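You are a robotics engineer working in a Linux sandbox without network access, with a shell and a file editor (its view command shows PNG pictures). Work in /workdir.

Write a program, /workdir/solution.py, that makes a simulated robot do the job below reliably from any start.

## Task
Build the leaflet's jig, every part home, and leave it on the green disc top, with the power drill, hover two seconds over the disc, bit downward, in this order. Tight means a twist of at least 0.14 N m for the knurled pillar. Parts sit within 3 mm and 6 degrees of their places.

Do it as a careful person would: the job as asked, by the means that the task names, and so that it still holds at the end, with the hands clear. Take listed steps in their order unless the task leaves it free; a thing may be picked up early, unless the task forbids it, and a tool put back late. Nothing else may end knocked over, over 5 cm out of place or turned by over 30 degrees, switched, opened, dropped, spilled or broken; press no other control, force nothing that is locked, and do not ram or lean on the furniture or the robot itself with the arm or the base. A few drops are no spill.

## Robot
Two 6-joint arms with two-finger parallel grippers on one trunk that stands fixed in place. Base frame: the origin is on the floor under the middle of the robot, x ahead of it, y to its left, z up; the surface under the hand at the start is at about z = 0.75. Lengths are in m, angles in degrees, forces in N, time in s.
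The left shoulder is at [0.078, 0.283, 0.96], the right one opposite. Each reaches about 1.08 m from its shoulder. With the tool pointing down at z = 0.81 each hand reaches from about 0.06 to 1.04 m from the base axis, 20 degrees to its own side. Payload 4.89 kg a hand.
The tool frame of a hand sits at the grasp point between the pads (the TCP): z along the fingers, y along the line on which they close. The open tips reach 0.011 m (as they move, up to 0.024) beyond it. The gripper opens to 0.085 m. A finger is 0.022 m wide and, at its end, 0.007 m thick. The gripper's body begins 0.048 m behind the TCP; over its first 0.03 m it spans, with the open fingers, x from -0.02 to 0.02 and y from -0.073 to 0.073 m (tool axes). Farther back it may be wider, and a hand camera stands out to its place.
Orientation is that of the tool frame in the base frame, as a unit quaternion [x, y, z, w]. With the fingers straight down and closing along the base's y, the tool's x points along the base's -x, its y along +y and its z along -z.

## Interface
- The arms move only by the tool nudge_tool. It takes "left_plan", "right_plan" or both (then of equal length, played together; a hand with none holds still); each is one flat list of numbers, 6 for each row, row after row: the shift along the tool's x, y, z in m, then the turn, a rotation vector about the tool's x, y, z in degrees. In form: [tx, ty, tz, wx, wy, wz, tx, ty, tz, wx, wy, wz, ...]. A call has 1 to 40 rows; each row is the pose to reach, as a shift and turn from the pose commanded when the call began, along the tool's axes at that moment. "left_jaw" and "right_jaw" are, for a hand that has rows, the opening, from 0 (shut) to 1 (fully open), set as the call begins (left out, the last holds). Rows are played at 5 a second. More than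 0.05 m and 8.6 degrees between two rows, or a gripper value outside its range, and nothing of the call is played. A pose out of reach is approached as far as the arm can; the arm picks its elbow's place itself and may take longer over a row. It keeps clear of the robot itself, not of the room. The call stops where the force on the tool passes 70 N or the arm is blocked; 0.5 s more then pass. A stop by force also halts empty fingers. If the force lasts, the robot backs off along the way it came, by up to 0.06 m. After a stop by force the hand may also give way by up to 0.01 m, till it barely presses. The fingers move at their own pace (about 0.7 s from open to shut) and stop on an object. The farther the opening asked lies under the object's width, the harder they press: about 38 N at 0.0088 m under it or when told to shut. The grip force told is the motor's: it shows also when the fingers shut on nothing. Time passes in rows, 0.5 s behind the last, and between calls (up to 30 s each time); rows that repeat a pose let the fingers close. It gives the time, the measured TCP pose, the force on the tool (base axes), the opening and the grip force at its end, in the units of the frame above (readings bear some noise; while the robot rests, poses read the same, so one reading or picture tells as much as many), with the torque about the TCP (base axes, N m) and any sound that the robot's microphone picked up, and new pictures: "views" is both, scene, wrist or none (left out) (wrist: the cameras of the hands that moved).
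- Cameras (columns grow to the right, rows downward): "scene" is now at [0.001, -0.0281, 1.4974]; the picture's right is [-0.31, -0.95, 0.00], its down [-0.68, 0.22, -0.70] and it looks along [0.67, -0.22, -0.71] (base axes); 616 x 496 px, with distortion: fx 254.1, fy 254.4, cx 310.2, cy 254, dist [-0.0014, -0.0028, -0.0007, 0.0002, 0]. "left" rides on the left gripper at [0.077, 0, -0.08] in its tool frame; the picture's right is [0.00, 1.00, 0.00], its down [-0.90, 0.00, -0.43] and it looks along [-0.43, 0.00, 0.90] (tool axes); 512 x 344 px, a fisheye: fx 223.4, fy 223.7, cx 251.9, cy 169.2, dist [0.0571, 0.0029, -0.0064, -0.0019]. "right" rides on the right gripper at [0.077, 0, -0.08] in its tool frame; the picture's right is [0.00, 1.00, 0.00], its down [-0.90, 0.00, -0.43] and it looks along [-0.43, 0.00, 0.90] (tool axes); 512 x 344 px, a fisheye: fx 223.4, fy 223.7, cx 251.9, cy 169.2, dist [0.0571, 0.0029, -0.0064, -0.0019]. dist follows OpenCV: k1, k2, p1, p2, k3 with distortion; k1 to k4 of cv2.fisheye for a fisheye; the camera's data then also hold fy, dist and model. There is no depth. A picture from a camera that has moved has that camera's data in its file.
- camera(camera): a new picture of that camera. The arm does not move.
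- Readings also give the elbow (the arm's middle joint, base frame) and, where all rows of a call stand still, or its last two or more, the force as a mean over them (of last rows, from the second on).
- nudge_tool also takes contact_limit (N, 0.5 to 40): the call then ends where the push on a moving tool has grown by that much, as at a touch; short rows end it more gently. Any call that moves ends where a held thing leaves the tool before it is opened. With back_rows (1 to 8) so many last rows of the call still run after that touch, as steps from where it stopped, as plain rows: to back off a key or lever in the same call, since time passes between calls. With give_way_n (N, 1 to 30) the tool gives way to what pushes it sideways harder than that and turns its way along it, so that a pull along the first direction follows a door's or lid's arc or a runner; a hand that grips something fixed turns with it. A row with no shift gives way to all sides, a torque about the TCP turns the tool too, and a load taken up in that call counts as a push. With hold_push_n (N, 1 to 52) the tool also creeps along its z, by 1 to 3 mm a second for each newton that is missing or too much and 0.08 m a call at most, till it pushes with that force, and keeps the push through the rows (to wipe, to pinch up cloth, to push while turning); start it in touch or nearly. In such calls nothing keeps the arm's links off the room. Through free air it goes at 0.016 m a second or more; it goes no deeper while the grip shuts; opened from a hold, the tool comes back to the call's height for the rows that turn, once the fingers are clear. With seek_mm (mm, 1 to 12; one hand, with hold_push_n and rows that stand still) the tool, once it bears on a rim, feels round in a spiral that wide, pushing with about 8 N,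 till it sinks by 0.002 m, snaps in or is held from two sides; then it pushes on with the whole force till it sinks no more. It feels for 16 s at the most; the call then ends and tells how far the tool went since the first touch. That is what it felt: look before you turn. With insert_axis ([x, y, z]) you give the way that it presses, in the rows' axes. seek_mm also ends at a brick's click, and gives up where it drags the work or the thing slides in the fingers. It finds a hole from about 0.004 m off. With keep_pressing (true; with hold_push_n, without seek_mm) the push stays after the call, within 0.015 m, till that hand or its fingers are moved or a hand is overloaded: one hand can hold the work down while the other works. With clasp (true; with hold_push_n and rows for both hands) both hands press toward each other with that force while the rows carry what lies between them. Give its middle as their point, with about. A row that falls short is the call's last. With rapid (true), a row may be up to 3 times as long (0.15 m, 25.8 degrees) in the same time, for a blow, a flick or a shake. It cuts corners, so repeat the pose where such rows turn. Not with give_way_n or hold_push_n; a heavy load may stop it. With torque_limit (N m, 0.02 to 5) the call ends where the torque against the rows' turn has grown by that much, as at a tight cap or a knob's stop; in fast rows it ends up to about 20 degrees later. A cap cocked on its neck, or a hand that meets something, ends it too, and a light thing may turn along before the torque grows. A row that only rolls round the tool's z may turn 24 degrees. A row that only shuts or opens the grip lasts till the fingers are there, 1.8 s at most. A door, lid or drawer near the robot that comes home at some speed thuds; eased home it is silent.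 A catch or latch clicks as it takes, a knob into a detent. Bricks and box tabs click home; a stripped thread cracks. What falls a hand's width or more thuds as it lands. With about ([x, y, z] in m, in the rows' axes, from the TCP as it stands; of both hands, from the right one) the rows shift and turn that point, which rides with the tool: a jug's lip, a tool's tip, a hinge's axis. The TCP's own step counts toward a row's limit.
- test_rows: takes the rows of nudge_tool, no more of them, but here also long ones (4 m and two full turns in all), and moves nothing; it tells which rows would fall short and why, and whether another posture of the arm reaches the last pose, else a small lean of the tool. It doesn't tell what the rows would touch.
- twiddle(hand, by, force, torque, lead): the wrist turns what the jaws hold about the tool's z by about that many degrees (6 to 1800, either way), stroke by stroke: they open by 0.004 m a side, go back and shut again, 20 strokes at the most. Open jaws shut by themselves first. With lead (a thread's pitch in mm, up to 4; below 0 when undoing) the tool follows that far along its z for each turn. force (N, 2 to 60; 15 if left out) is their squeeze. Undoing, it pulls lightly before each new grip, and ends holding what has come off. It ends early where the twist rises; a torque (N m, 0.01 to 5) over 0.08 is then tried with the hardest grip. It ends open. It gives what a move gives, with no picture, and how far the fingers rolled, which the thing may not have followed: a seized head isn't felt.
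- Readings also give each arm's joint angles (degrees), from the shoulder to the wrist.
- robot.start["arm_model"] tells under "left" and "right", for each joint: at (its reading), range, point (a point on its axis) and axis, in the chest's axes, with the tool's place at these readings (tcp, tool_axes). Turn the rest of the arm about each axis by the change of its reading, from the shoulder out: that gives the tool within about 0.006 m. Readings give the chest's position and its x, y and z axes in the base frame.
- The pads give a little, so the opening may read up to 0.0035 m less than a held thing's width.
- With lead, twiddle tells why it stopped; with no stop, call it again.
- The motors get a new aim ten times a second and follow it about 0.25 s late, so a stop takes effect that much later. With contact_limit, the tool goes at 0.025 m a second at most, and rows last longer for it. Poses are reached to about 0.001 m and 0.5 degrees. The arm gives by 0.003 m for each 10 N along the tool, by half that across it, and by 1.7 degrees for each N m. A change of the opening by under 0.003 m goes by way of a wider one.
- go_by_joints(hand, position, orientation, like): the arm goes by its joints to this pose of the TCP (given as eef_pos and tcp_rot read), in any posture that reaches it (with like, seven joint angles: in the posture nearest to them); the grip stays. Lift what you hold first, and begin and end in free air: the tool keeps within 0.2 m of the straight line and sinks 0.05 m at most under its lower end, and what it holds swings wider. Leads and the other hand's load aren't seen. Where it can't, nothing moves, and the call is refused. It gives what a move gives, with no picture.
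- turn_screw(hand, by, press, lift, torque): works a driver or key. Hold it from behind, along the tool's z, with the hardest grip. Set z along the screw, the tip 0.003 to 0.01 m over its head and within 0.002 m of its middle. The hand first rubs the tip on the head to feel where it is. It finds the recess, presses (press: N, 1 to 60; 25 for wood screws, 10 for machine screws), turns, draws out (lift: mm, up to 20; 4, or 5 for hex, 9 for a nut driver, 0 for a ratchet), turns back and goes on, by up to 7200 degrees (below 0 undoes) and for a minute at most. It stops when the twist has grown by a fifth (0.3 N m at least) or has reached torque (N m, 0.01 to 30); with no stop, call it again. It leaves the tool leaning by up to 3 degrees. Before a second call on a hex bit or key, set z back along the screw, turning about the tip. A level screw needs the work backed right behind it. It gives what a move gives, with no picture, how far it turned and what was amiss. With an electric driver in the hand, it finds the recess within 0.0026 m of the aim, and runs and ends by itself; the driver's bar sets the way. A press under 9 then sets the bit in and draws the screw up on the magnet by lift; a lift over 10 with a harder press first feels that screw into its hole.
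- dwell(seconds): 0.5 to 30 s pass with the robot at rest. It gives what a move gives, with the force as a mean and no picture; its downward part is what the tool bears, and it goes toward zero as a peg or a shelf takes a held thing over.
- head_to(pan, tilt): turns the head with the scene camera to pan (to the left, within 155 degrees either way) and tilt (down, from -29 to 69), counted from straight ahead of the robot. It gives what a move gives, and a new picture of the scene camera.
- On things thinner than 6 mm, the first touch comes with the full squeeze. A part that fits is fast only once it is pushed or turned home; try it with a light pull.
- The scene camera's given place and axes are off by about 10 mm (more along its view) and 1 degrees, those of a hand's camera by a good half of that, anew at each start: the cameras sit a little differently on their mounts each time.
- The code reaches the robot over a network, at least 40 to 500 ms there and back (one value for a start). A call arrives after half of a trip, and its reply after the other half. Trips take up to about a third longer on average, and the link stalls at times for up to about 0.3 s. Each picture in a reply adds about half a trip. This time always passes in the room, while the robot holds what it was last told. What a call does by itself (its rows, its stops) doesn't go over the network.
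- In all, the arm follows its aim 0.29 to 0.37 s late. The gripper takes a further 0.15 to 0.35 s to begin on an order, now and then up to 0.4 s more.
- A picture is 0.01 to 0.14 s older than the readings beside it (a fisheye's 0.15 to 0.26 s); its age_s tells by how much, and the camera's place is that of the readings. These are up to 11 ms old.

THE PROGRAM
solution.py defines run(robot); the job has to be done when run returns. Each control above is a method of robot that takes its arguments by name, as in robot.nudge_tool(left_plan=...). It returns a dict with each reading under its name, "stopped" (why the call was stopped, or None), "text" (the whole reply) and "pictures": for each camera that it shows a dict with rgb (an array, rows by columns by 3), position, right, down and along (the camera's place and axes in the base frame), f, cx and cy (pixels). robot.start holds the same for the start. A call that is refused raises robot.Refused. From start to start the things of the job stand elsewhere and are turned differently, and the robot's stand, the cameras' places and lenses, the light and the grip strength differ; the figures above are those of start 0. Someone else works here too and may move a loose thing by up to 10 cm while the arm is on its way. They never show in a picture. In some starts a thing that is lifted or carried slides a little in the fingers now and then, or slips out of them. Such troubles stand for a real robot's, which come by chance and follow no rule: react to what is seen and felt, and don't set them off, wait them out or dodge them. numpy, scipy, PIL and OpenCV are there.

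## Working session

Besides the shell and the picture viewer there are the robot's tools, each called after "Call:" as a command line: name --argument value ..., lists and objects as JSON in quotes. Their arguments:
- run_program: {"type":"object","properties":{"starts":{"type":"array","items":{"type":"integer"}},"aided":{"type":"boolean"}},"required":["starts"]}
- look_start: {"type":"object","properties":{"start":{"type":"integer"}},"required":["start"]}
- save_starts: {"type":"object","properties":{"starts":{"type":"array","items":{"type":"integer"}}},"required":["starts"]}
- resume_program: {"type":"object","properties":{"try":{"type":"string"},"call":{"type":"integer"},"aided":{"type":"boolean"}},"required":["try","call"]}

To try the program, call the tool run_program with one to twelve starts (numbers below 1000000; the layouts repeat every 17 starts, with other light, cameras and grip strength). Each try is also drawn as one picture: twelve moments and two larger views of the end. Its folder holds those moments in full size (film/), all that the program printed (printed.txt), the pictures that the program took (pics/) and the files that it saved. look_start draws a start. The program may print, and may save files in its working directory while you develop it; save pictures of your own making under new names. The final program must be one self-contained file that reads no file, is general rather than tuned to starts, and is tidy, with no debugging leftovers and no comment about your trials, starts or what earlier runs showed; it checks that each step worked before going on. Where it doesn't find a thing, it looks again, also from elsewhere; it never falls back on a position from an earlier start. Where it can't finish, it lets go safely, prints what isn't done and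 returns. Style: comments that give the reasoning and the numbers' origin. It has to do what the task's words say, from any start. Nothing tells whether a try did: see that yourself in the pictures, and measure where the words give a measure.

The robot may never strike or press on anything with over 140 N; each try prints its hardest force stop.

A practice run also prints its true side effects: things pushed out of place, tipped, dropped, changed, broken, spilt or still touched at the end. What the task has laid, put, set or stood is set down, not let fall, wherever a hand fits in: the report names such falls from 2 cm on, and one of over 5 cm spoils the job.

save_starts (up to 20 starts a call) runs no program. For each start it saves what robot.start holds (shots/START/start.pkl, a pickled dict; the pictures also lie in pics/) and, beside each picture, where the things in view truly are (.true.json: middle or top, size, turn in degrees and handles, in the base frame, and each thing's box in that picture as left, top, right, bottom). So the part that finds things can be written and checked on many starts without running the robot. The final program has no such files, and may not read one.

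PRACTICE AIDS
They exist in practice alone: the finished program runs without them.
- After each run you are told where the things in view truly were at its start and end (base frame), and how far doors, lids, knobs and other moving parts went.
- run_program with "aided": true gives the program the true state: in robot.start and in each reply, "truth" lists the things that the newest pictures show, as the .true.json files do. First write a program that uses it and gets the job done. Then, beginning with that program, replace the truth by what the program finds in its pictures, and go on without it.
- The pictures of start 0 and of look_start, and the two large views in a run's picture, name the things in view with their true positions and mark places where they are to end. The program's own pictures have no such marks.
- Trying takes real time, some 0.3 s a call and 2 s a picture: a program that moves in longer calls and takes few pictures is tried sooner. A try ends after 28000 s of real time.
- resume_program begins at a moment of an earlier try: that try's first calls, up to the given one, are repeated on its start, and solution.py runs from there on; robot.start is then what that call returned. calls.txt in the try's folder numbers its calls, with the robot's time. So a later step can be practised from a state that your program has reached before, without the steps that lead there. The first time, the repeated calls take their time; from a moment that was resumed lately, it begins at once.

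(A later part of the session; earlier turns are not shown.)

```bash
cd /workdir && ls && wc -l src/*.py && cat src/00_head.py src/10_view.py
```

```text
build.sh
dev
old
pics
runs
shots
solution.py
src
start0
  128 src/00_head.py
  217 src/10_view.py
  220 src/20_find.py
  289 src/30_hand.py
   86 src/35_drill.py
  115 src/36_jig.py
  533 src/40_job.py
 1588 total
"""Builds the leaflet's drill jig, leaves it on the green disc and hovers the drill over the disc.

The leaflet reads "screw tight, click bushes in": (1) the blue base, (2) two knurled pillars into its
outer holes, (3) the orange bridge over their pins, (4) two brass bushes into the bridge.

The left hand builds the jig on the board, the right hand serves the disc, which lies beyond the left
arm's reach. The jig and the drill pass from one hand to the other by being set down between them.
All places come from the pictures of this run. Sizes of the things and of the gripper were measured in
calibrated hand-camera pictures. Lengths are in m, angles in degrees, forces in N.
"""
import itertools
from collections import namedtuple

import cv2
import numpy as np
from scipy import ndimage
from scipy.spatial.transform import Rotation

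UP = np.array([0.0, 0.0, 1.0])
DOWN = np.array([[-1.0, 0, 0], [0, 1, 0], [0, 0, -1]])  # fingers down, camera on the robot's side

# Heights: the table is at 0.75 by the robot's description; every set-down still feels for its support.
TABLE_Z = 0.75
BOARD_Z = TABLE_Z + 0.02
BOARD_SIZE = (0.26, 0.24)
DISC_Z = TABLE_Z + 0.247
DISC_TOP_RADIUS, DISC_RADIUS = 0.262, 0.336

# holes: (place along the plate, radius). channel: the colour channel in which the plate is bright.
Plate = namedtuple("Plate", "name length width thick holes channel")
BASE = Plate("base", 0.176, 0.054, 0.014, ((-0.062, 0.0042), (-0.022, 0.0069), (0.022, 0.0069), (0.062, 0.0042)), 2)
BRIDGE = Plate("bridge", 0.160, 0.040, 0.012, ((-0.062, 0.0064), (-0.022, 0.0081), (0.022, 0.0081), (0.062, 0.0064)), 0)

# Turned parts as stacked cylinders from the foot up: (bottom, top, radius). The second one is gripped, and the
# part's middle is that one's. tilts: from upright, at which it can lie on two of its rims or lean on something.
Turned = namedtuple("Turned", "name steps middle tilts")
PILLAR = Turned("pillar", ((0.0, 0.011, 0.004), (0.011, 0.026, 0.0125), (0.026, 0.042, 0.0056)), 0.0185, (0, 52, 90, 116))
BUSH = Turned("bush", ((0.0, 0.012, 0.0076), (0.012, 0.024, 0.012)), 0.018, (0, 40, 71, 90, 120, 150, 180))
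BRIDGE_UP = 0.027  # from the base's top to the bridge's in the finished jig: knurl and bridge

# The drill in its own axes: x along the bit from the handle's middle, z up from its foot.
DRILL_MARKS = ((0.017, 0.0, 0.2317), (0.078, 0.0, 0.0357))  # orange: speed switch, battery release
DRILL_SIDE_MARK = np.array([0.012, 0.02, 0.164])  # orange too: the direction switch, on either side
DRILL_TIP = np.array([0.22, 0.0, 0.198])
DRILL_HEAD = np.array([0.02, 0.0, 0.198])  # on the bit's axis, over the centre of mass
DRILL_HANDLE = np.array([-0.004, 0.0, 0.1])  # a finger here stays 0.01 under the trigger
HEAD_WIDTH, HANDLE_DEPTH = 0.06, 0.05

# Shapes to keep clear of, as rounded boxes in the thing's own axes: (middle, half sizes, rounding).
DRILL_SHAPE = (((0.018, 0, 0.026), (0.049, 0.028, 0.016), 0.01), ((0, 0, 0.11), (0.012, 0, 0.06), 0.02),
               ((0, 0, 0.198), (0.06, 0, 0), 0.034), ((0.1, 0, 0.198), (0.03, 0, 0), 0.026),
               ((0.18, 0, 0.198), (0.04, 0, 0), 0.005))
BOARD_SHAPE = (((0, 0, -0.01), (BOARD_SIZE[1] / 2, BOARD_SIZE[0] / 2, 0.01), 0),)
PART_SHAPE = (((0, 0, 0.003), (0, 0, 0.006), 0.015),)  # about its middle
PLATE_SHAPE = {p: (((0, 0, -p.thick / 2), (p.length / 2, p.width / 2, p.thick / 2), 0),) for p in (BASE, BRIDGE)}
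JIG_SHAPE = PLATE_SHAPE[BASE] + (((0, 0, 0.02), (0.08, 0.02, 0.02), 0),)

# The gripper. Shut on these parts its tips reach 0.024 beyond the TCP.
OPENING = 0.085
TIPS = 0.024
CAMERA_AT = np.array([0.077, 0.0, -0.08])
CAMERA_ALONG = np.array([-0.43, 0.0, 0.903])

# Of a thing that stands: a plate's place is the middle of its top face, any other thing's lies at its foot.
Pose = namedtuple("Pose", "place yaw")
Lie = namedtuple("Lie", "middle axis")  # of a turned part; the axis points from its foot to its top


class Trouble(Exception):
    """A step did not work."""


def turn(axis, degrees):
    c, s, _ = heading(degrees)
    return np.array([[c, -s, 0], [s, c, 0], [0, 0, 1]] if axis == "z" else [[c, 0, s], [0, 1, 0], [-s, 0, c]])


def heading(degrees):
    return np.array([np.cos(np.radians(degrees)), np.sin(np.radians(degrees)), 0.0])


def bearing(v):
    return float(np.degrees(np.arctan2(v[1], v[0])))


def wrap(degrees, period=360.0):
    return (degrees + period / 2) % period - period / 2


def unit(v):
    return v / np.linalg.norm(v)


def tilt_of(axis):
    return float(np.degrees(np.arccos(np.clip(axis[2], -1, 1))))


def at(place, z):
    return np.array([place[0], place[1], z])


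def apart(a, b):
    """Level distance."""
    return float(np.hypot(a[0] - b[0], a[1] - b[1]))


def tool(yaw=0.0, lean=0.0):
    """Tool axes: fingers down, leant by `lean` toward the heading `yaw`, the camera on the side behind."""
    return turn("z", yaw) @ turn("y", -lean) @ DOWN


def within(pose, point):
    """A point given in a thing's own axes."""
    return pose.place + turn("z", pose.yaw) @ point


def raised(goal, height):
    return goal[0] + UP * height, goal[1]


def backed(goal, distance):
    """The tool pose drawn back along the fingers."""
    return goal[0] - goal[1][:, 2] * distance, goal[1]


def finger_reach(width):
    """How far the tips reach beyond the TCP: they move on an arc."""
    return TIPS + 0.001 - 0.014 * (width / OPENING) ** 2
# ---------------------------------------------------------------- pictures

class View:
    """A picture with its camera.

    `mount` corrects the told camera pose (a shift and a turn in its own axes), `balance` its colour cast.
    """

    def __init__(self, picture, mount=np.zeros(6), balance=np.ones(3), width=OPENING):
        self.raw, self.balance, self.width = picture["rgb"].astype(np.float32), balance, width
        u, _, v = np.linalg.svd(np.array([picture["right"], picture["down"], picture["along"]], float).T)
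        self.told = np.array(picture["position"], float), u @ v
        self.focal = np.array([picture["f"], picture.get("fy", picture["f"])])
        self.middle = np.array([picture["cx"], picture["cy"]])
        self.fisheye = picture.get("model") == "fisheye"
        self.dist = picture["dist"]
        self._free = None
        self.correct(mount)

    def correct(self, mount):
        place, axes = self.told
        self.place = place + axes @ mount[:3]
        self.axes = axes @ Rotation.from_rotvec(mount[3:6]).as_matrix()
        return self

    def _bend(self, angle):
        k, a2 = self.dist, angle * angle
        return 1 + a2 * (k[0] + a2 * (k[1] + a2 * (k[2] + a2 * k[3])))

    def _pixels(self, local):
        off = np.hypot(local[..., 0], local[..., 1]) + 1e-12
        if self.fisheye:
            angle = np.minimum(np.arctan2(off, local[..., 2]), 1.6)
            scale = angle * self._bend(angle) / off
        else:  # the scene camera's distortion is about a pixel, and it serves only for the first rough look
            scale = 1 / np.maximum(local[..., 2], 1e-3)
        return local[..., :2] * scale[..., None] * self.focal + self.middle

    def project(self, points):
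        return self._pixels((np.asarray(points) - self.place) @ self.axes)

    def ray(self, pixel):
        xy = (np.asarray(pixel, float) - self.middle) / self.focal
        off = np.linalg.norm(xy) + 1e-12
        angle = np.arctan(off)
        if self.fisheye:
            for _ in range(8):
                angle = off / self._bend(angle)
        return self.axes @ np.append(xy / off * np.sin(angle), np.cos(angle))

    def free(self):
        """Mask of the pixels that show the room, not the own fingers or the lens's dark rim."""
        if self._free is None:
            mask = np.ones(self.raw.shape[:2], np.uint8)
            if self.fisheye:
                mask[:] = 0
                cv2.circle(mask, tuple(int(v) for v in self.middle), int(1.12 * self.focal[0]), 1, -1)
                tip, half = finger_reach(self.width) + 0.001, self.width / 2
                boxes = [((-0.02, 0.02), (-0.075, 0.075), (-0.09, -0.046))]
                for side in (-1, 1):
                    boxes.append(((-0.012, 0.012), (side * (half - 0.001), side * (half + 0.015)), (-0.03, tip)))
                    boxes.append(((-0.02, 0.02), (side * (half - 0.004), side * (half + 0.034)), (-0.06, tip - 0.036)))
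                axes = np.array([[0, 1, 0], np.cross(CAMERA_ALONG, [0, 1, 0]), CAMERA_ALONG]).T
                shift = (self.place - self.told[0]) @ self.told[1]
                for box in boxes:
                    corners = self._pixels((np.array(list(itertools.product(*box))) - CAMERA_AT) @ axes - shift)
                    cv2.fillConvexPoly(mask, cv2.convexHull(corners.astype(np.int32)), 0)
            self._free = mask
        return self._free

    def sample(self, points=None, pixels=None):
        """Colours at an array (rows, columns) of points or pixels, and whether each is in sight."""
        pixels = (self.project(points) if pixels is None else pixels).astype(np.float32)
        colour = cv2.remap(self.raw, pixels[..., 0], pixels[..., 1], cv2.INTER_LINEAR) * self.balance
        return colour, cv2.remap(self.free(), pixels[..., 0], pixels[..., 1], cv2.INTER_NEAREST) > 0


def level_grid(middle, half, z, step):
    """Points of a level rectangle: x down the rows, y along the columns."""
    xs, ys = (middle[i] + np.arange(-half[i], half[i] + step / 2, step) for i in (0, 1))
    x, y = np.meshgrid(xs, ys, indexing="ij")
    return np.stack([x, y, np.full_like(x, z)], -1)


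def is_colour(name, rgb):
    """Ratios of the channels, so that brightness drops out; the limits leave room for a colour cast."""
    r, g, b = (rgb[..., i].astype(np.float32) + 4 for i in range(3))
    if name == "base":
        return (b > 1.3 * g) & (b > 1.7 * r) & (b > 45)
    if name == "bridge":  # the drill's switches have this orange too
        return (r > 1.5 * g) & (r > 2.1 * b) & (r > 60)
    if name == "bush":
        return (g > 1.9 * b) & (r > 1.9 * b) & (r < 1.55 * g) & (r > 0.85 * g) & (g > 30)
    return (r > 1.1 * b) & (r < 1.5 * g) & (g > 1.08 * b) & (g < 1.9 * b) & (r > 60)  # the board's wood


def rectangles(views, colour, grid, speck=1):
    """Patches of a colour as rectangles in the grid's plane: (middle, yaw of the long side, length, width).

    What is thinner than `speck` steps of the grid is left out.
    """
    mask = np.any([is_colour(colour, rgb) & seen for rgb, seen in (v.sample(grid) for v in views)], 0).astype(np.uint8)
    mask = cv2.morphologyEx(mask, cv2.MORPH_OPEN, np.ones((speck, speck), np.uint8))
    step = grid[1, 0, 0] - grid[0, 0, 0]
    found = []
    for outline in cv2.findContours(mask, cv2.RETR_EXTERNAL, cv2.CHAIN_APPROX_SIMPLE)[0]:
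        corners = cv2.boxPoints(cv2.minAreaRect(outline))[:, ::-1] * step + grid[0, 0, :2]
        short, long = sorted((corners[1] - corners[0], corners[2] - corners[1]), key=np.linalg.norm)
        found.append((at(corners.mean(0), grid[0, 0, 2]), bearing(long),
                      np.linalg.norm(long) + step, np.linalg.norm(short) + step))
    return found


# ---------------------------------------------------------------- the two plates

def spot_plate(view, plate, top, near=(0.7, 0.1), half=(0.4, 0.55)):
    """The patch whose size fits the plate best, or None. Its side faces widen it by up to its thickness."""
    best, least = None, 1.0
    for middle, yaw, length, width in rectangles([view], plate.name, level_grid(near, half, top - plate.thick / 3, 0.002)):
        miss = max(abs(length - plate.length - 0.004) / 0.03, abs(width - plate.width - 0.006) / 0.022)
        if miss < least:
            best, least = Pose(at(middle, top), yaw), miss
    return best


def plate_outline(plate):
    """Points on the top face's edges and holes, their normals out of the material, and which lie on holes."""
    rows = []
    for side in (-1, 1):  # the last 0.01 of each side is rounded
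        rows += [(u, side * plate.width / 2, 0, side, 0) for u in np.linspace(-1, 1, 31) * (plate.length / 2 - 0.01)]
        rows += [(side * plate.length / 2, v, side, 0, 0) for v in np.linspace(-1, 1, 13) * (plate.width / 2 - 0.009)]
    for u, radius in plate.holes:
        rows += [(u + radius * c, radius * s, -c, -s, 1) for c, s, _ in map(heading, range(0, 360, 20))]
    rows = np.array(rows)
    flat = np.zeros((len(rows), 1))
    return np.hstack([rows[:, :2], flat]), np.hstack([rows[:, 2:4], flat]), rows[:, 4] > 0


def plate_edges(view, plate, pose, reach):
    """Seeks the outline up to `reach` pixels from where it should be.

    Returns the found points in the plate's frame, their pixels, their pixel normals, and which lie on holes.
    """
    local, normals, on_hole = plate_outline(plate)
    axes = turn("z", pose.yaw)
    normals = normals @ axes.T
    # Where a side face shows, the plate's colour ends at that face's lower edge.
    facing = ((view.place - pose.place - local @ axes.T) * normals).sum(1) > 0
    local[facing & ~on_hole, 2] = -plate.thick
    points = local @ axes.T + pose.place
    pixels = view.project(points)
    across = (view.project(points + 1e-4 * np.cross(UP, normals)) - pixels) @ np.array([[0, -1], [1, 0]])
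    across *= np.sign(((view.project(points + 1e-4 * normals) - pixels) * across).sum(1))[:, None]
    across /= np.linalg.norm(across, axis=1, keepdims=True) + 1e-12
    steps = np.arange(-reach - 2, reach + 2.01, 0.25)
    rgb, seen = view.sample(pixels=pixels[:, None] + across[:, None] * steps[:, None])
    # A hole is dark in the plate's bright channel. At the outline the plate's colour ends, whatever lies behind.
    own = rgb[..., plate.channel]
    signal = np.where(on_hole[:, None], -own, (rgb.sum(-1) - own) / 2 - 0.8 * own)
    slope = ndimage.gaussian_filter1d(signal, 2.5, axis=1, order=1) * 4
    rows = np.arange(len(local))
    peak = slope[:, 8:-8].argmax(1) + 8
    before, top, after = (slope[rows, peak + i] for i in (-1, 0, 1))
    offset = steps[peak] + 0.125 * (before - after) / np.minimum(before - 2 * top + after, -1e-6)
    good = (top > 4) & (abs(offset) < reach - 0.3) & seen.all(1) & is_colour(plate.name, rgb[rows, peak - 8])
    return local[good], (pixels + across * offset[:, None])[good], across[good], on_hole[good]


def fit_plates(views, poses, mount=None, known=False):
    """Fits the plates' poses ({plate: pose}) to their edges in all views, and with `mount` the camera's too.

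    Heights stay as given, and with `known` the whole poses do. Returns the poses, the mount and the share of
    the outlines that was found within half a pixel.
    """
    plates, count = list(poses), 3 * len(poses)
    start = np.concatenate([np.append(poses[p].place[:2], poses[p].yaw) for p in plates] + [[0.0]]
                           + ([] if mount is None else [mount]))
    # The unknown after the poses: blur and glare let the bright board grow into the plates by part of a pixel.
    doubt = np.array(([1e-5, 1e-5, 1e-3] if known else [0.02, 0.02, 20]) * len(plates) + [0.3]
                     + [0.003] * (len(start) - count - 1))
    x = start.copy()

    def pose_of(x, i):
        return Pose(at(x[3 * i:], poses[plates[i]].place[2]), x[3 * i + 2])

    def misses(x):
        if mount is not None:
            for view in views:
                view.correct(x[count + 1:])
        out = []
        for view, i, (local, pixels, across, on_hole) in edges:
            place, yaw = pose_of(x, i)
            out.append(((view.project(local @ turn("z", yaw).T + place) - pixels) * across).sum(1) + x[count] * ~on_hole)
        return np.concatenate(out)

    for reach in (6, 3, 2) if mount is None else (8, 5, 3, 2):
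        edges = [(view, i, plate_edges(view, p, pose_of(x, i), reach)) for view in views for i, p in enumerate(plates)]
        for _ in range(4):  # Gauss-Newton; Cauchy weights drop the edges that belong to something else
            now = misses(x)
            weight = 1 / np.hypot(1, now / max(0.3, reach / 5))
            jacobian = np.stack([(misses(x + d) - now) / 1e-6 for d in np.eye(len(x)) * 1e-6], 1)
            x = x - np.linalg.lstsq(np.vstack([jacobian * weight[:, None], np.diag(1 / doubt)]),
                                    np.append(now * weight, (x - start) / doubt), rcond=None)[0]
    share = (abs(misses(x)) < 0.5).sum() / (len(edges) * len(plate_outline(BASE)[0]))
    return {p: pose_of(x, i) for i, p in enumerate(plates)}, x[count + 1:], share


def match_plate(view, plate, guess, rises=(0.0,), least=0.25):
    """The plate's pose in a picture, where it was thought to be or elsewhere, or None.

    Slid by the pitch of its holes a plate still fits in part, so those places are tried as well.
    """
    starts = [Pose(within(guess, (slide, 0, 0)), guess.yaw) for slide in (0, 0.042, -0.042)]
    starts += filter(None, (spot_plate(view, plate, guess.place[2] + rise, guess.place, (0.25, 0.25)) for rise in rises))
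    poses, _, share = max((fit_plates([view], {plate: start}) for start in starts), key=lambda fit: fit[2])
    place, yaw = poses[plate]
    return Pose(place, guess.yaw + wrap(yaw - guess.yaw, 180)) if share > least else None
```

```bash
cd /workdir && cat src/20_find.py
```

```text
# ---------------------------------------------------------------- board, disc and drill

def spot_board(views, near):
    """The wooden board's pose, or None. It is nearly square, so its yaw counts within a quarter turn."""
    grid = level_grid(near, (0.3, 0.3), BOARD_Z, 0.002)
    for middle, yaw, length, width in rectangles(views, "wood", grid, 5):  # the grate's bars glint in its colour
        if abs(length - BOARD_SIZE[0]) < 0.02 and abs(width - BOARD_SIZE[1]) < 0.025:
            return Pose(middle, wrap(yaw, 90))
    return None


def on_board(board, place, margin=0.0):
    local = (at(place, BOARD_Z) - board.place) @ turn("z", board.yaw)
    return abs(local[0]) < BOARD_SIZE[1] / 2 - margin and abs(local[1]) < BOARD_SIZE[0] / 2 - margin


def white_balance(view, board):
    """Channel gains that give the board the colour which it has under a neutral cast."""
    rgb, seen = view.sample(level_grid(board.place, (0.1, 0.1), BOARD_Z, 0.004))
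    wood = np.median(rgb[seen & is_colour("wood", rgb)] / view.balance, axis=0)
    return np.array([1.14, 1.0, 0.76]) * wood[1] / wood


def spot_disc(views):
    """The middle of the disc's top face and the share of its rim that shows there.

    The face is bluer than the green shoulder round it, by 0.05 in the logarithm of blue over green.
    """
    step = 0.004
    grid = level_grid((0.75, -0.3), (0.65, 0.75), DISC_Z, step)
    votes = np.zeros(grid.shape[:2])
    angles = range(0, 360, 4)
    for view in views:
        rgb, seen = view.sample(grid)
        rgb = ndimage.gaussian_filter(rgb, (1, 1, 0))
        seen = ndimage.binary_erosion(seen & (rgb[..., 1] > 60), iterations=3)
        slope = np.stack(np.gradient(np.log((rgb[..., 2] + 4) / (rgb[..., 1] + 4))), -1) * seen[..., None]
        size = np.linalg.norm(slope, axis=-1) + 1e-9
        for out in (heading(a)[:2] for a in angles):
            rim = np.minimum(size / 0.01, 1) * (slope @ out < -0.9 * size)
            votes += ndimage.shift(rim, np.round(-out * DISC_TOP_RADIUS / step), order=0)
    best = np.unravel_index(ndimage.gaussian_filter(votes, 1).argmax(), votes.shape)
    return grid[best], votes[best] / len(angles) / len(views)


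def orange_marks(view):
    """The orange patches of a picture: (ray, solid angle)."""
    mask = is_colour("bridge", view.raw * view.balance) & (view.free() > 0)
    _, _, stats, middles = cv2.connectedComponentsWithStats(mask.astype(np.uint8))
    return [(view.ray(m), s[cv2.CC_STAT_AREA] / view.focal[0] ** 2) for s, m in zip(stats[1:], middles[1:])]


def shows_mark(view, point):
    """Whether a switch of the drill shows within 0.007 of a point; the fingers pass it with 0.012 to spare."""
    line = point - view.place
    return any(np.linalg.norm(np.cross(ray, line)) < 0.007 and size * (line @ line) > 30e-6 for ray, size in orange_marks(view))


def spot_drill(views, floor):
    """The standing drill's pose (foot under its handle, heading of its bit) from its orange marks, or None.

    The leaflet and the bridge show orange too, so both marks must be at their heights in two pictures.
    """
    rays = [(view.place, *mark) for view in views for mark in orange_marks(view)]
    marks = []
    for _, _, height in DRILL_MARKS:
        points = []
        for place, ray, size in rays:
            way = (floor + height - place[2]) / min(ray[2], -1e-6)
            if 0.05 < way < 0.7 and 80e-6 < size * way ** 2 < 900e-6:  # the marks show 150 to 750 square mm
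                points.append(place + way * ray)
        groups = [[q for q in points if apart(p, q) < 0.008] for p in points]
        marks.append([(np.median(g, axis=0), len(g)) for g in groups if len(g) > 1])
    spacing = DRILL_MARKS[1][0] - DRILL_MARKS[0][0]
    pairs = [(m + n, switch, release) for (switch, m), (release, n) in itertools.product(*marks)
             if abs(apart(switch, release) - spacing) < 0.008]
    if not pairs:
        return None
    _, switch, release = max(pairs, key=lambda pair: pair[0])
    yaw = bearing(release - switch)
    return Pose(at(switch - heading(yaw) * DRILL_MARKS[0][0], floor), yaw)


# ---------------------------------------------------------------- pillars and bushes

CUBE = np.array(list(itertools.product(range(-2, 3), repeat=3)))
SCREEN = np.array([p for p in itertools.product(np.arange(-0.0275, 0.028, 0.0025), repeat=2) if np.hypot(*p) < 0.028])


def likeness(part, rgb):
    """0 to 1. Steel is the one neutral colour here: the floor under the grate is teal, the board warm."""
    if part.name == "bush":
        return is_colour("bush", rgb).astype(float)
    r, g, b = (rgb[..., i] + 4 for i in range(3))
    return np.exp(-(np.log(r / b) / 0.2) ** 2 - (np.log(g * g / r / b) / 0.2) ** 2) * np.clip(g / 20 - 1.3, 0, 1)


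def spot_parts(views, part, middle, half):
    """Places where a part may be, the likeliest first: round patches of its colour with none round them."""
    step = 0.0015
    grid = level_grid(middle, half, TABLE_Z + 0.027, step)
    radius = np.hypot(*np.mgrid[-16:17, -16:17]) * step
    inside, ring = radius < 0.011, (radius > 0.018) & (radius < 0.024)
    total, count = 0, 0.3  # what only one picture shows counts for less
    for view in views:
        rgb, seen = view.sample(grid)
        rays = view.place - grid
        # Seen from more than 40 degrees aside, the grate's bars look like steel.
        seen = ndimage.minimum_filter(seen, 21) & (rays[..., 2] > 0.75 * np.linalg.norm(rays, axis=-1))
        score = cv2.filter2D(likeness(part, rgb), -1, inside / inside.sum() - 1.5 * ring / ring.sum())
        total, count = total + ndimage.maximum_filter(score, 11) * seen, count + seen  # its height is not yet known
    score = ndimage.gaussian_filter(total / count, 2)
    peaks = np.argwhere((score == ndimage.maximum_filter(score, 21)) & (score > 0.15))
    return [grid[i, j] for i, j in sorted(peaks, key=lambda p: -score[p[0], p[1]])]


def pierced(part, axis, points, toward, ways):
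    """Whether a line from each point (counted from the part's middle) runs through the part."""
    spots = points[:, None] + ways[:, None] * toward
    along = spots @ axis
    off = (spots ** 2).sum(-1) - along ** 2
    return np.any([(abs(along + part.middle - (low + high) / 2) < (high - low) / 2) & (off < (0.97 * radius) ** 2)
                   for low, high, radius in part.steps], (0, 2))


def part_edges(part, axis, toward):
    """Points and tangents of the rims and flanks that show from a direction."""
    side = unit(np.cross(axis, toward) + 1e-6)
    front = np.cross(side, axis)
    rows = []
    for low, high, radius in part.steps:
        angles = np.linspace(0, 2 * np.pi, round(radius * 2400), endpoint=False)[:, None]
        out, round_ = np.cos(angles) * side + np.sin(angles) * front, np.cos(angles) * front - np.sin(angles) * side
        rows += [np.hstack([axis * (h - part.middle) + radius * out, round_]) for h in (low, high)]
        heights = np.arange(low + 0.001, high, 0.002 / max(axis @ np.cross(toward, side), 0.05))
        rows += [[*(axis * (h - part.middle) + r * side), *axis] for h in heights for r in (-radius, radius)]
    rows = np.vstack(rows)
    rows = rows[~pierced(part, axis, rows[:, :3], toward, np.arange(0.001, 0.03, 0.002))]
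    return rows[:, :3], rows[:, 3:]


class PartSight:
    """Scores a pose of a part in one picture: contrast along its edges, times its colour within over that round it."""

    def __init__(self, view, part):
        self.view, self.part = view, part
        rgb = view.raw * view.balance
        seen = view.free().astype(np.float32)
        slopes = np.gradient(np.log(ndimage.gaussian_filter(rgb, (0.6, 0.6, 0)) + 15), axis=(1, 0))
        self.slopes = [(slope * seen[..., None]).astype(np.float32) for slope in slopes]
        self.colour = np.dstack([likeness(part, rgb) * seen, seen]).astype(np.float32)

    def scores(self, lie, shifts):
        view, (middle, axis) = self.view, lie
        toward = unit(view.place - middle)
        moves = view.project(middle + shifts) - view.project(middle)

        def read(image, pixels):
            return cv2.remap(image, (pixels[:, None] + moves).astype(np.float32), None, cv2.INTER_LINEAR)

        points, tangents = part_edges(self.part, axis, toward)
        pixels = view.project(middle + points)
        along = view.project(middle + points + 1e-4 * tangents) - pixels
        along = (along / np.linalg.norm(along, axis=1, keepdims=True)).astype(np.float32)[..., None, None]
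        slope = read(self.slopes[0], pixels) * along[:, 1] - read(self.slopes[1], pixels) * along[:, 0]
        edges = np.tanh(np.sqrt(np.einsum("ijk,ijk->ij", slope, slope)) / 0.25).mean(0)
        side = unit(np.cross(axis, toward) + 1e-6)
        screen = SCREEN @ np.array([side, np.cross(side, toward)])
        covered = pierced(self.part, axis, screen, toward, np.arange(-0.02, 0.021, 0.002))
        colour = read(self.colour, view.project(middle + screen))
        inside, outside = colour[covered].mean(0), colour[~covered].mean(0)
        return edges * np.maximum(inside[:, 0] / (inside[:, 1] + 0.05) - outside[:, 0] / (outside[:, 1] + 0.05), 0)


def extent(part, axis, way=-UP):
    """How far the part reaches from its middle in a direction; downward, if none is given."""
    return max(radius * np.linalg.norm(np.cross(axis, way)) + (h - part.middle) * (axis @ way)
               for low, high, radius in part.steps for h in (low, high))


def resting(part, near, floors):
    """The ways in which a part may stand or lie on one of the heights `floors`."""
    axes = [turn("z", yaw) @ turn("y", tilt) @ UP for tilt in part.tilts for yaw in range(0, 360, 24 if tilt % 180 else 360)]
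    lies = [Lie(at(near, floor + extent(part, axis)), axis) for floor in floors for axis in axes]
    return lies + [Lie(at(near, BOARD_Z + part.middle - part.steps[0][1]), UP)] * (BOARD_Z in floors)  # in its hole


def fit_part(views, part, lies, reach):
    """Fits a part, beginning with each of `lies` shifted by up to `reach`. Returns its lie and each view's score."""
    sights = [PartSight(view, part) for view in views]

    def ranked(lies, shifts):
        found = []
        for lie in lies:
            scores = np.mean([sight.scores(lie, shifts) for sight in sights], 0)
            found.append((scores.max(), Lie(lie.middle + shifts[scores.argmax()], lie.axis)))
        return sorted(found, key=lambda pair: -pair[0])

    def refined(lie):
        standing = abs(lie.axis[2]) > 0.999
        for swing, step in ((0.2, 0.001), (0.1, 0.0007), (0.1, 0.0005), (0.05, 0.0003)):
            side = unit(np.cross(lie.axis, UP) + 1e-6)
            swings = [(0, 0)] if standing else itertools.product((-swing, 0, swing), repeat=2)
            axes = [unit(lie.axis + a * side + b * np.cross(side, lie.axis)) for a, b in swings]
            score, lie = ranked([Lie(lie.middle, axis) for axis in axes], CUBE * step)[0]
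        return score * (1.1 if standing else 1), lie  # two more unknowns fit any picture a little better

    rough = [lie for _, lie in ranked(lies, level_grid((0, 0), (reach, reach), 0, 0.0015).reshape(-1, 3))]
    _, lie = max(map(refined, rough[:3] + [lie for lie in rough[3:] if lie.axis[2] > 0.999]), key=lambda pair: pair[0])
    return lie, [sight.scores(lie, np.zeros((1, 3)))[0] for sight in sights]


def height_over_seat(view, part, hole):
    """From a slanting picture: how far a part stands over its seat in a hole, or None if the hole is empty."""
    heights = np.arange(-0.003, part.steps[0][1] + 0.002, 0.0005)
    seated = Lie(hole + UP * (part.middle - part.steps[0][1]), UP)
    scores = PartSight(view, part._replace(steps=part.steps[1:])).scores(seated, heights[:, None] * UP)
    return heights[scores.argmax()] if scores.max() > 0.08 else None
```

```bash
cd /workdir && cat src/30_hand.py src/35_drill.py
```

```text
# ---------------------------------------------------------------- the room and the arms

class Room:
    """The things found so far, for the arms to keep clear of: the robot's own moves don't heed the room."""

    def __init__(self):
        self.disc = None
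        self.things = {}  # name: (pose, shape)

    def gap(self, balls, skip=()):
        """The least distance of balls (rows of x, y, z, radius) from all things but those named."""
        points = balls[:, :3]
        gaps = [points[:, 2] - (0 if "table" in skip else TABLE_Z)]
        if self.disc is not None and "disc" not in skip:
            out, over = np.linalg.norm(points[:, :2] - self.disc[:2], axis=1), points[:, 2] - DISC_Z
            shoulder = 0.6 * (out - DISC_TOP_RADIUS) + 0.8 * over - 0.015
            gaps.append(np.max([out - DISC_RADIUS, over, shoulder], 0))
        for name, (pose, shape) in self.things.items():
            local = (points - pose.place) @ turn("z", pose.yaw)
            for middle, half, rounding in () if name in skip else shape:
                over = abs(local - middle) - half
                gaps.append(np.linalg.norm(np.maximum(over, 0), axis=1) + np.minimum(over.max(1), 0) - rounding)
        return float((np.min(gaps, 0) - balls[:, 3]).min())


def balls_of(pose, shape):
    return np.array([(*within(pose, np.add(middle, np.multiply(half, corner))), rounding)
                     for middle, half, rounding in shape
                     for corner in itertools.product(*[(-1, 0, 1) if h else (0,) for h in half])])


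def moved(balls, place, axes):
    return np.hstack([balls[:, :3] @ axes.T + place, balls[:, 3:]])


def held(balls, place, axes):
    """Balls in the axes of the tool that holds them."""
    return np.hstack([(balls[:, :3] - place) @ axes, balls[:, 3:]])


def gripper_balls(width, slack):
    """The fingertips' balls are smaller by `slack`: they may come that much nearer to things than the rest."""
    tip = finger_reach(width)
    balls = [(0, 0, -0.1, 0.037), (0.082, 0, -0.095, 0.024), (0.05, 0, -0.1, 0.018), (-0.038, 0, -0.098, 0.02)]
    for side in (-1, 1):
        balls += [(x, side * (width / 2 + 0.004), tip - back, 0.004 - slack)
                  for x in (-0.007, 0.007) for back in (0.004, 0.018)]
        balls += [(0, side * (width / 2 + 0.008), tip - 0.036, 0.015), (0, side * (width / 2 + 0.014), -0.045, 0.02),
                  (0, side * 0.05, -0.068, 0.023), (0, side * 0.018, -0.068, 0.023)]
    return np.array(balls)


class Arm:
    """Reach and clearance of one arm. A goal is a tool pose, (place, axes).

    From the robot's arm model: upper arm 0.425 and forearm 0.392 long, a step of 0.134 inward, a neck of 0.1,
    and 0.242 from the wrist's middle to the TCP. The arm keeps its elbow up, as it starts.
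    """

    def __init__(self, start, side, room):
        self.side, self.room = side, room
        self.root = np.add(start["arm_model"][side]["point"][0], start["chest position"])
        self.outward = np.sign(self.root[1])
        self.load = np.zeros((0, 4))  # what the hand carries, as balls in the tool's axes

    def handy(self, yaw):
        """Of the two yaws at which the fingers close along the same line, the one that turns the wrist less."""
        return wrap(yaw + 20 * self.outward, 180) - 20 * self.outward

    def posture(self, place, axes):
        """The last joint's angle, and balls that cover the links, or None where the arm can't work."""
        wrist = place - 0.242 * axes[:, 2]
        span = max(apart(wrist, self.root), 0.2)
        out = heading(bearing(wrist - self.root) + self.outward * np.degrees(np.arcsin(0.134 / span)))
        left = np.array([-out[1], out[0], 0])
        neck = np.cross(axes[:, 2], left)
        square = np.linalg.norm(neck)  # near zero, two wrist joints line up
        neck /= square + 1e-9
        roll = np.degrees(np.arctan2(neck @ axes[:, 1], -neck @ axes[:, 0]))
        knuckle = wrist - 0.1 * neck
        end = knuckle + self.outward * 0.134 * left
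        reach = np.linalg.norm(end - self.root)
        if span < 0.25 or square < 0.35 or abs(roll) > 172 or not 0.2 < reach < 0.808:
            return roll, None
        along = (end - self.root) / reach
        part = (0.425 ** 2 - 0.392 ** 2 + reach ** 2) / (2 * reach)
        elbow = self.root + along * part + np.cross(along, left) * np.sqrt(0.425 ** 2 - part ** 2)
        links = ((elbow, end, 10, 0.045), (end + self.outward * 0.02 * left, knuckle, 5, 0.045),
                 (knuckle - 0.025 * neck, wrist, 4, 0.045), (wrist - 0.025 * axes[:, 2], place - 0.13 * axes[:, 2], 5, 0.043))
        return roll, np.vstack([np.linspace((*a, r), (*b, r), n) for a, b, n, r in links])

    def route(self, goals, step=0.045, swing=8.0):
        """Rows from the first goal through the others, within the robot's limits of 0.05 m and 8.6 degrees."""
        rows = []
        for (p, a), (q, b) in zip(goals, goals[1:]):
            # The shortest turn may cross the last joint's end stop: then that joint's share is laid out apart.
            first, last = self.posture(p, a)[0], self.posture(q, b)[0]
            if abs(last - first) < 120:
                first = last = 0.0
            a = a @ turn("z", -first)
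            rotation = Rotation.from_matrix(a.T @ b @ turn("z", -last)).as_rotvec()
            angle = np.degrees(np.linalg.norm(rotation)) + abs(last - first)
            n = int(max(np.linalg.norm(q - p) / step, angle / swing)) + 1
            rows += [(p + (q - p) * t, a @ Rotation.from_rotvec(rotation * t).as_matrix() @ turn("z", first + (last - first) * t))
                     for t in np.arange(1, n + 1) / n]
        return rows

    def gap(self, goals, width, skip=(), load=None, slack=0.0):
        """The least clearance on the way through the goals; -1 out of reach. The gripper may touch `skip`."""
        gripper = np.vstack([gripper_balls(width, slack), self.load if load is None else load])
        rolls = [self.posture(*goal)[0] for goal in goals]
        if load is not None and np.any(abs(np.diff(rolls)) >= 120):  # the wrist would unwind and tip the load
            return -1.0
        least, before = 1.0, None
        for place, axes in goals[:1] + self.route(goals, 0.025, 12.0):
            roll, links = self.posture(place, axes)
            if links is None or before is not None and abs(roll - before) > 90:
                return -1.0
            least = min(least, self.room.gap(links), self.room.gap(moved(gripper, place, axes), skip))
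            before = roll
        return least


# opening: before the grip. entry: the thing's pose and shape. miss: from the planned grip to the TCP, in the tool's axes.
Hold = namedtuple("Hold", "grip opening width weight entry miss")


class Hand(Arm):
    """Moves, grips and looks."""

    def __init__(self, robot, side, room):
        super().__init__(robot.start, side, room)
        self.robot = robot
        self.mount, self.balance = np.zeros(6), np.ones(3)
        self.heard = ""
        self.thing = None  # the name of what it holds
        self.hold = None
        self.trail = []  # the goals that it has passed with that thing
        self.lost = None  # (name, place) of what last fell out of the fingers
        self.read(robot.start)

    def read(self, reply):
        self.reply = reply
        self.place = np.array(reply[self.side + "_eef_pos"])
        self.axes = Rotation.from_quat(reply[self.side + "_tcp_rot"]).as_matrix()
        self.aim = self.now  # the commanded pose, from which the robot counts its rows
        self.width = reply[self.side + "_width"]
        self.force = np.array(reply.get(self.side + "_mean force", reply[self.side + "_wrist_force"]))
        self.twist = np.dot(reply[self.side + "_ft_torque"], self.axes[:, 2])
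        self.heard += "".join(line for line in reply["text"].split("\n") if line.startswith("heard"))

    @property
    def now(self):
        return self.place, self.axes

    def play(self, rows, opening=None, **options):
        """Plays rows of shifts and turns in the tool's axes. Returns why the call stopped, or None."""
        options[self.side + "_plan"] = [float(v) for row in rows for v in row]
        if opening is not None:
            options[self.side + "_jaw"] = float(np.clip(opening / OPENING, 0, 1))
        place, axes = self.aim
        place, axes = place + axes @ rows[-1][:3], axes @ Rotation.from_rotvec(rows[-1][3:], degrees=True).as_matrix()
        try:
            self.read(self.robot.nudge_tool(**options))
        except self.robot.Refused as why:
            raise Trouble(f"a move was refused: {why}") from None
        # Each move ends with a fresh error of about 0.001, so the measured place only slowly corrects the aim.
        if not self.reply["stopped"] and "hold_push_n" not in options and np.linalg.norm(place - self.place) < 0.01:
            self.aim = place + (self.place - place) * 0.25, axes
        return self.reply["stopped"]

    def go(self, *goals, step=0.045, swing=8.0, opening=None, **options):
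        """Straight lines through the goals. Only a move that was meant to touch may be stopped."""
        left = goals
        while left:
            start, start_axes = self.aim
            rows = self.route([self.aim, *left], step, swing)
            count = min(39, int(160 / swing)) if len(rows) > 20 else 20  # a call turns by less than a half turn
            rows, left = rows[:count] + rows[-1:] * (len(rows) <= count), rows[count:]
            stopped = self.play([(*(place - start) @ start_axes,
                                  *Rotation.from_matrix(start_axes.T @ axes).as_rotvec(degrees=True))
                                 for place, axes in rows], opening, **options)
            if self.thing and not options:
                self.trail += rows[:np.argmin([np.linalg.norm(p - self.place) for p, _ in rows])] if stopped else rows
            self.check()
            if stopped and not options:
                raise Trouble(f"the {self.side} hand was stopped: {stopped}")
            if stopped:
                return stopped
        return None

    def way_to(self, goal, width, skip=()):
        """Goals of a clear way there, or None: straight, else over the things, else round their near side."""
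        ends = min(self.gap([self.now], width, skip), self.gap([goal], width, skip)) - 0.002
        back = heading(bearing(self.root - goal[0]))
        ways = [[goal]] + [[(at(place + back * away, max(place[2], z)), axes) for place, axes in (self.now, goal)] + [goal]
                           for z in (0.88, 0.94, 1.04, 1.12) for away in (0.0, 0.08, 0.16)]
        return next((way for need in (0.02, 0.008) for way in ways
                     if self.gap([self.now] + way, width, skip) > np.clip(ends, -0.01, need)), None)

    def travel(self, goal, opening=None, skip=(), **pace):
        way = self.way_to(goal, max(self.width, opening or 0), skip)
        if way is None:
            raise Trouble(f"the {self.side} hand has no clear way")
        self.go(*way, opening=opening, **pace)

    def feel(self, shift, limit):
        """Moves till it pushes with `limit`; rows of 0.003 end that gently. Tells whether it touched."""
        return self.go((self.aim[0] + shift, self.aim[1]), step=0.003, swing=4.0, contact_limit=limit) is not None

    def rest(self, opening=None, rows=3, **options):
        return self.play(np.zeros((rows, 6)), opening, **options)

    def holds(self, width, doubt=0.0055):
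        """The pads give by up to 0.0035, and a thing may sit a little askew."""
        return abs(self.width - width) < doubt and self.reply[self.side + "_grasp_force"] > 8

    def grasp(self, grip, thing, width, weight, doubt=0.0055):
        """Feels its way to the grip from just before it, and shuts."""
        if self.feel(grip[0] - self.aim[0], 6) and (grip[0] - self.place) @ grip[1][:, 2] > 0.004:
            raise Trouble(f"the fingers met something on the way to the {thing}")
        opening = self.width
        self.rest(0.0)
        if not self.holds(width, doubt):
            self.rest(opening)
            raise Trouble(f"the fingers missed the {thing}")
        miss = (self.place - grip[0]) @ self.axes * (1, 0, 1)  # along y the fingers centre the thing
        self.hold = Hold(grip, opening, self.width, weight, self.room.things.pop(thing), miss)
        self.thing, self.load, self.trail = thing, held(balls_of(*self.hold.entry), *self.now), []

    def placing(self, goal):
        """The goal that brings the held thing to where the planned grip would have it."""
        return goal[0] + goal[1] @ self.hold.miss, goal[1]

    def check(self):
        thing = self.thing
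        if thing and (self.width < 0.004 or "left the tool" in (self.reply["stopped"] or "")):
            self.lost = thing, self.place
            self.let_go(self.hold.opening)
            raise Trouble(f"the {thing} slipped out of the fingers")
        if thing and not self.holds(self.hold.width):
            self.hold = self.hold._replace(width=self.width)
            raise Trouble(f"the {thing} shifted in the fingers")

    def let_go(self, opening):
        self.thing, self.load = None, self.load[:0]
        self.rest(opening)

    def set_down(self, goal):
        """Lowers the thing till its support bears its weight, and lets go. It may have slid down by 0.015."""
        goal = self.placing(goal)
        self.go(raised(goal, 0.015), step=0.015, swing=4.0)
        if not self.feel(goal[0] - UP * 0.012 - self.aim[0], self.hold.weight):
            raise Trouble(f"nothing bears the {self.thing}")
        self.let_go(self.hold.opening)

    def put_back(self):
        """Retraces the way that the held thing came, and sets it down where it was taken."""
        thing, trail = self.thing, self.trail
        self.go(*(goal for goal in trail[::-1] if goal[0][2] > self.hold.grip[0][2] + 0.015), step=0.05, swing=8.5)
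        self.set_down(self.hold.grip)
        self.room.things[thing] = self.hold.entry

    def withdraw(self):
        """Frees the hand and draws it back into free air."""
        if self.thing:
            self.put_back()
        for _ in range(3):
            if self.gap([self.now], self.width) < 0.015:
                self.go(backed(self.now, 0.04), step=0.02)

    def look(self):
        reply = self.robot.camera(camera=self.side)
        return View(reply["pictures"][self.side], self.mount, self.balance, self.width)

    def look_at(self, target, distances, yaws, leans=(0, 15, 30), sides=(0.0,), sight=10):
        """A picture from the first clear pose that has the target `sight` degrees off the fingers' direction.

        The picture's middle lies at 25 degrees; beyond it the fingers begin to hide things.
        """
        for distance, lean, side, yaw in itertools.product(distances, leans, sides, yaws):
            axes = tool(yaw, lean)
            goal = target + axes @ ((0, side, 0) - CAMERA_AT - distance * turn("y", -sight) @ UP), axes
            if self.gap([goal], self.width) > 0.02 and self.way_to(goal, self.width):
                self.travel(goal)
                return self.look()
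        return None


# ---------------------------------------------------------------- ways to hold the drill

CARRY_Z = BOARD_Z + 0.018  # of the drill's foot on its way over table and board: too low for a fall to harm


def head_grip(drill, lean, flip, skew):
    """From above, over the centre of mass, so that the drill hangs upright. Leaning back gains reach.

    The TCP stays 0.008 to 0.013 over the head's axis, for the gripper's body to clear the housing.
    """
    point = DRILL_HEAD + (0.006 * lean / 45, 0, 0.008 + 0.005 * lean / 45)
    return within(drill, point), tool(drill.yaw + 180 + skew, lean) @ turn("z", flip)


def handle_grip(drill, side):
    """From the side, fingers before and behind the handle: with the bit down, the drill lies on one of them.

    The fingers point 22 degrees down, so that the camera under them clears the board.
    """
    return within(drill, DRILL_HANDLE), tool(drill.yaw - 90 * side, 68)


def carrying(start, end, style):
    """Goals that carry the drill upright from over one pose to over another."""
    return [head_grip(Pose(at(start.place + (end.place - start.place) * t, CARRY_Z),
                           start.yaw + wrap(end.yaw - start.yaw) * t), *style) for t in np.linspace(0, 1, 4)]


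def hovering(disc, height, side, yaw):
    """The tool pose that puts the bit straight down, its tip `height` over the disc's middle."""
    axes = turn("z", yaw) @ turn("y", 90)
    return disc + UP * height + axes @ (DRILL_HANDLE - DRILL_TIP), axes @ tool(-90 * side, 68)


def plan_hover(arm, drill):
    """The clearest way from the standing drill to the hover: (clearance, side, goals from the grip on)."""
    best = (-1.0, None, None)
    for side in (1, -1):
        grip = handle_grip(drill, side)
        gap = arm.gap([backed(grip, 0.07), grip], OPENING, ("drill",))
        if gap <= 0:
            continue
        load = held(balls_of(drill, DRILL_SHAPE), *grip)
        clear = (at(grip[0] + 0.06 * heading(bearing(arm.root - grip[0])), DISC_Z + 0.16), grip[1])
        for off in (0, -25, 25):  # the fingers point about along the arm
            yaw = bearing(arm.room.disc - arm.root) + off + side * 112
            way = [raised(grip, 0.03), clear, hovering(arm.room.disc, 0.13, side, yaw), hovering(arm.room.disc, 0.05, side, yaw)]
            least = min(gap, arm.gap(way, HANDLE_DEPTH, ("drill", "board", "table"), load))
            if least > best[0] + 0.005:
                best = (least, side, way)
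    return best


def plan_carry(arms, start, end):
    """An arm and a head grip that can take the drill from one pose to another, or None.

    With the camera toward the chuck the hand can lean by 30 degrees; turned round (flip), by 45.
    """
    styles = [(lean, 0, 0) for lean in range(0, 31, 5)]
    styles += [(lean, 180, skew) for skew in (0, 6, -6) for lean in (35, 40, 45)]
    for style, arm in itertools.product(styles, arms):
        grips = [head_grip(pose, *style) for pose in (start, end)]
        if all(arm.gap([raised(backed(grip, 0.03), 0.05), grip], OPENING, ("drill",)) > 0.012 for grip in grips):
            load = held(balls_of(start, DRILL_SHAPE), *grips[0])
            if arm.gap(carrying(start, end, style), HEAD_WIDTH, ("drill", "board", "table"), load) > 0.012:
                return arm, style
    return None


def plan_stand(left, right, drill, board):
    """Where on the board to stand the drill, so that the right hand has room to take it by the handle."""
    stands = []
    for x, y, off in itertools.product((-0.045, 0.0), (-0.055, 0.0, 0.055), (0, -15, 15, -30)):
        middle = within(board, (x, y, 0))
        for side in (1, -1):
            yaw = bearing(middle - right.root) - 8 + off + 90 * side
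            stand = Pose(middle - heading(yaw) * DRILL_SHAPE[0][0][0], yaw)
            grip = handle_grip(stand, side)
            gap = min(right.gap([grip], OPENING, ("drill", "board", "table")), right.room.gap(balls_of(stand, DRILL_SHAPE), ("drill", "board", "table")))
            stands.append((min(gap, 0.03) - 1e-4 * abs(wrap(yaw - drill.yaw)), gap, stand))
    for _, gap, stand in sorted(stands, key=lambda s: -s[0]):
        if gap > 0.012 and plan_hover(right, stand)[0] > 0.012 and plan_carry((left, right), drill, stand):
            return stand
    return None
```

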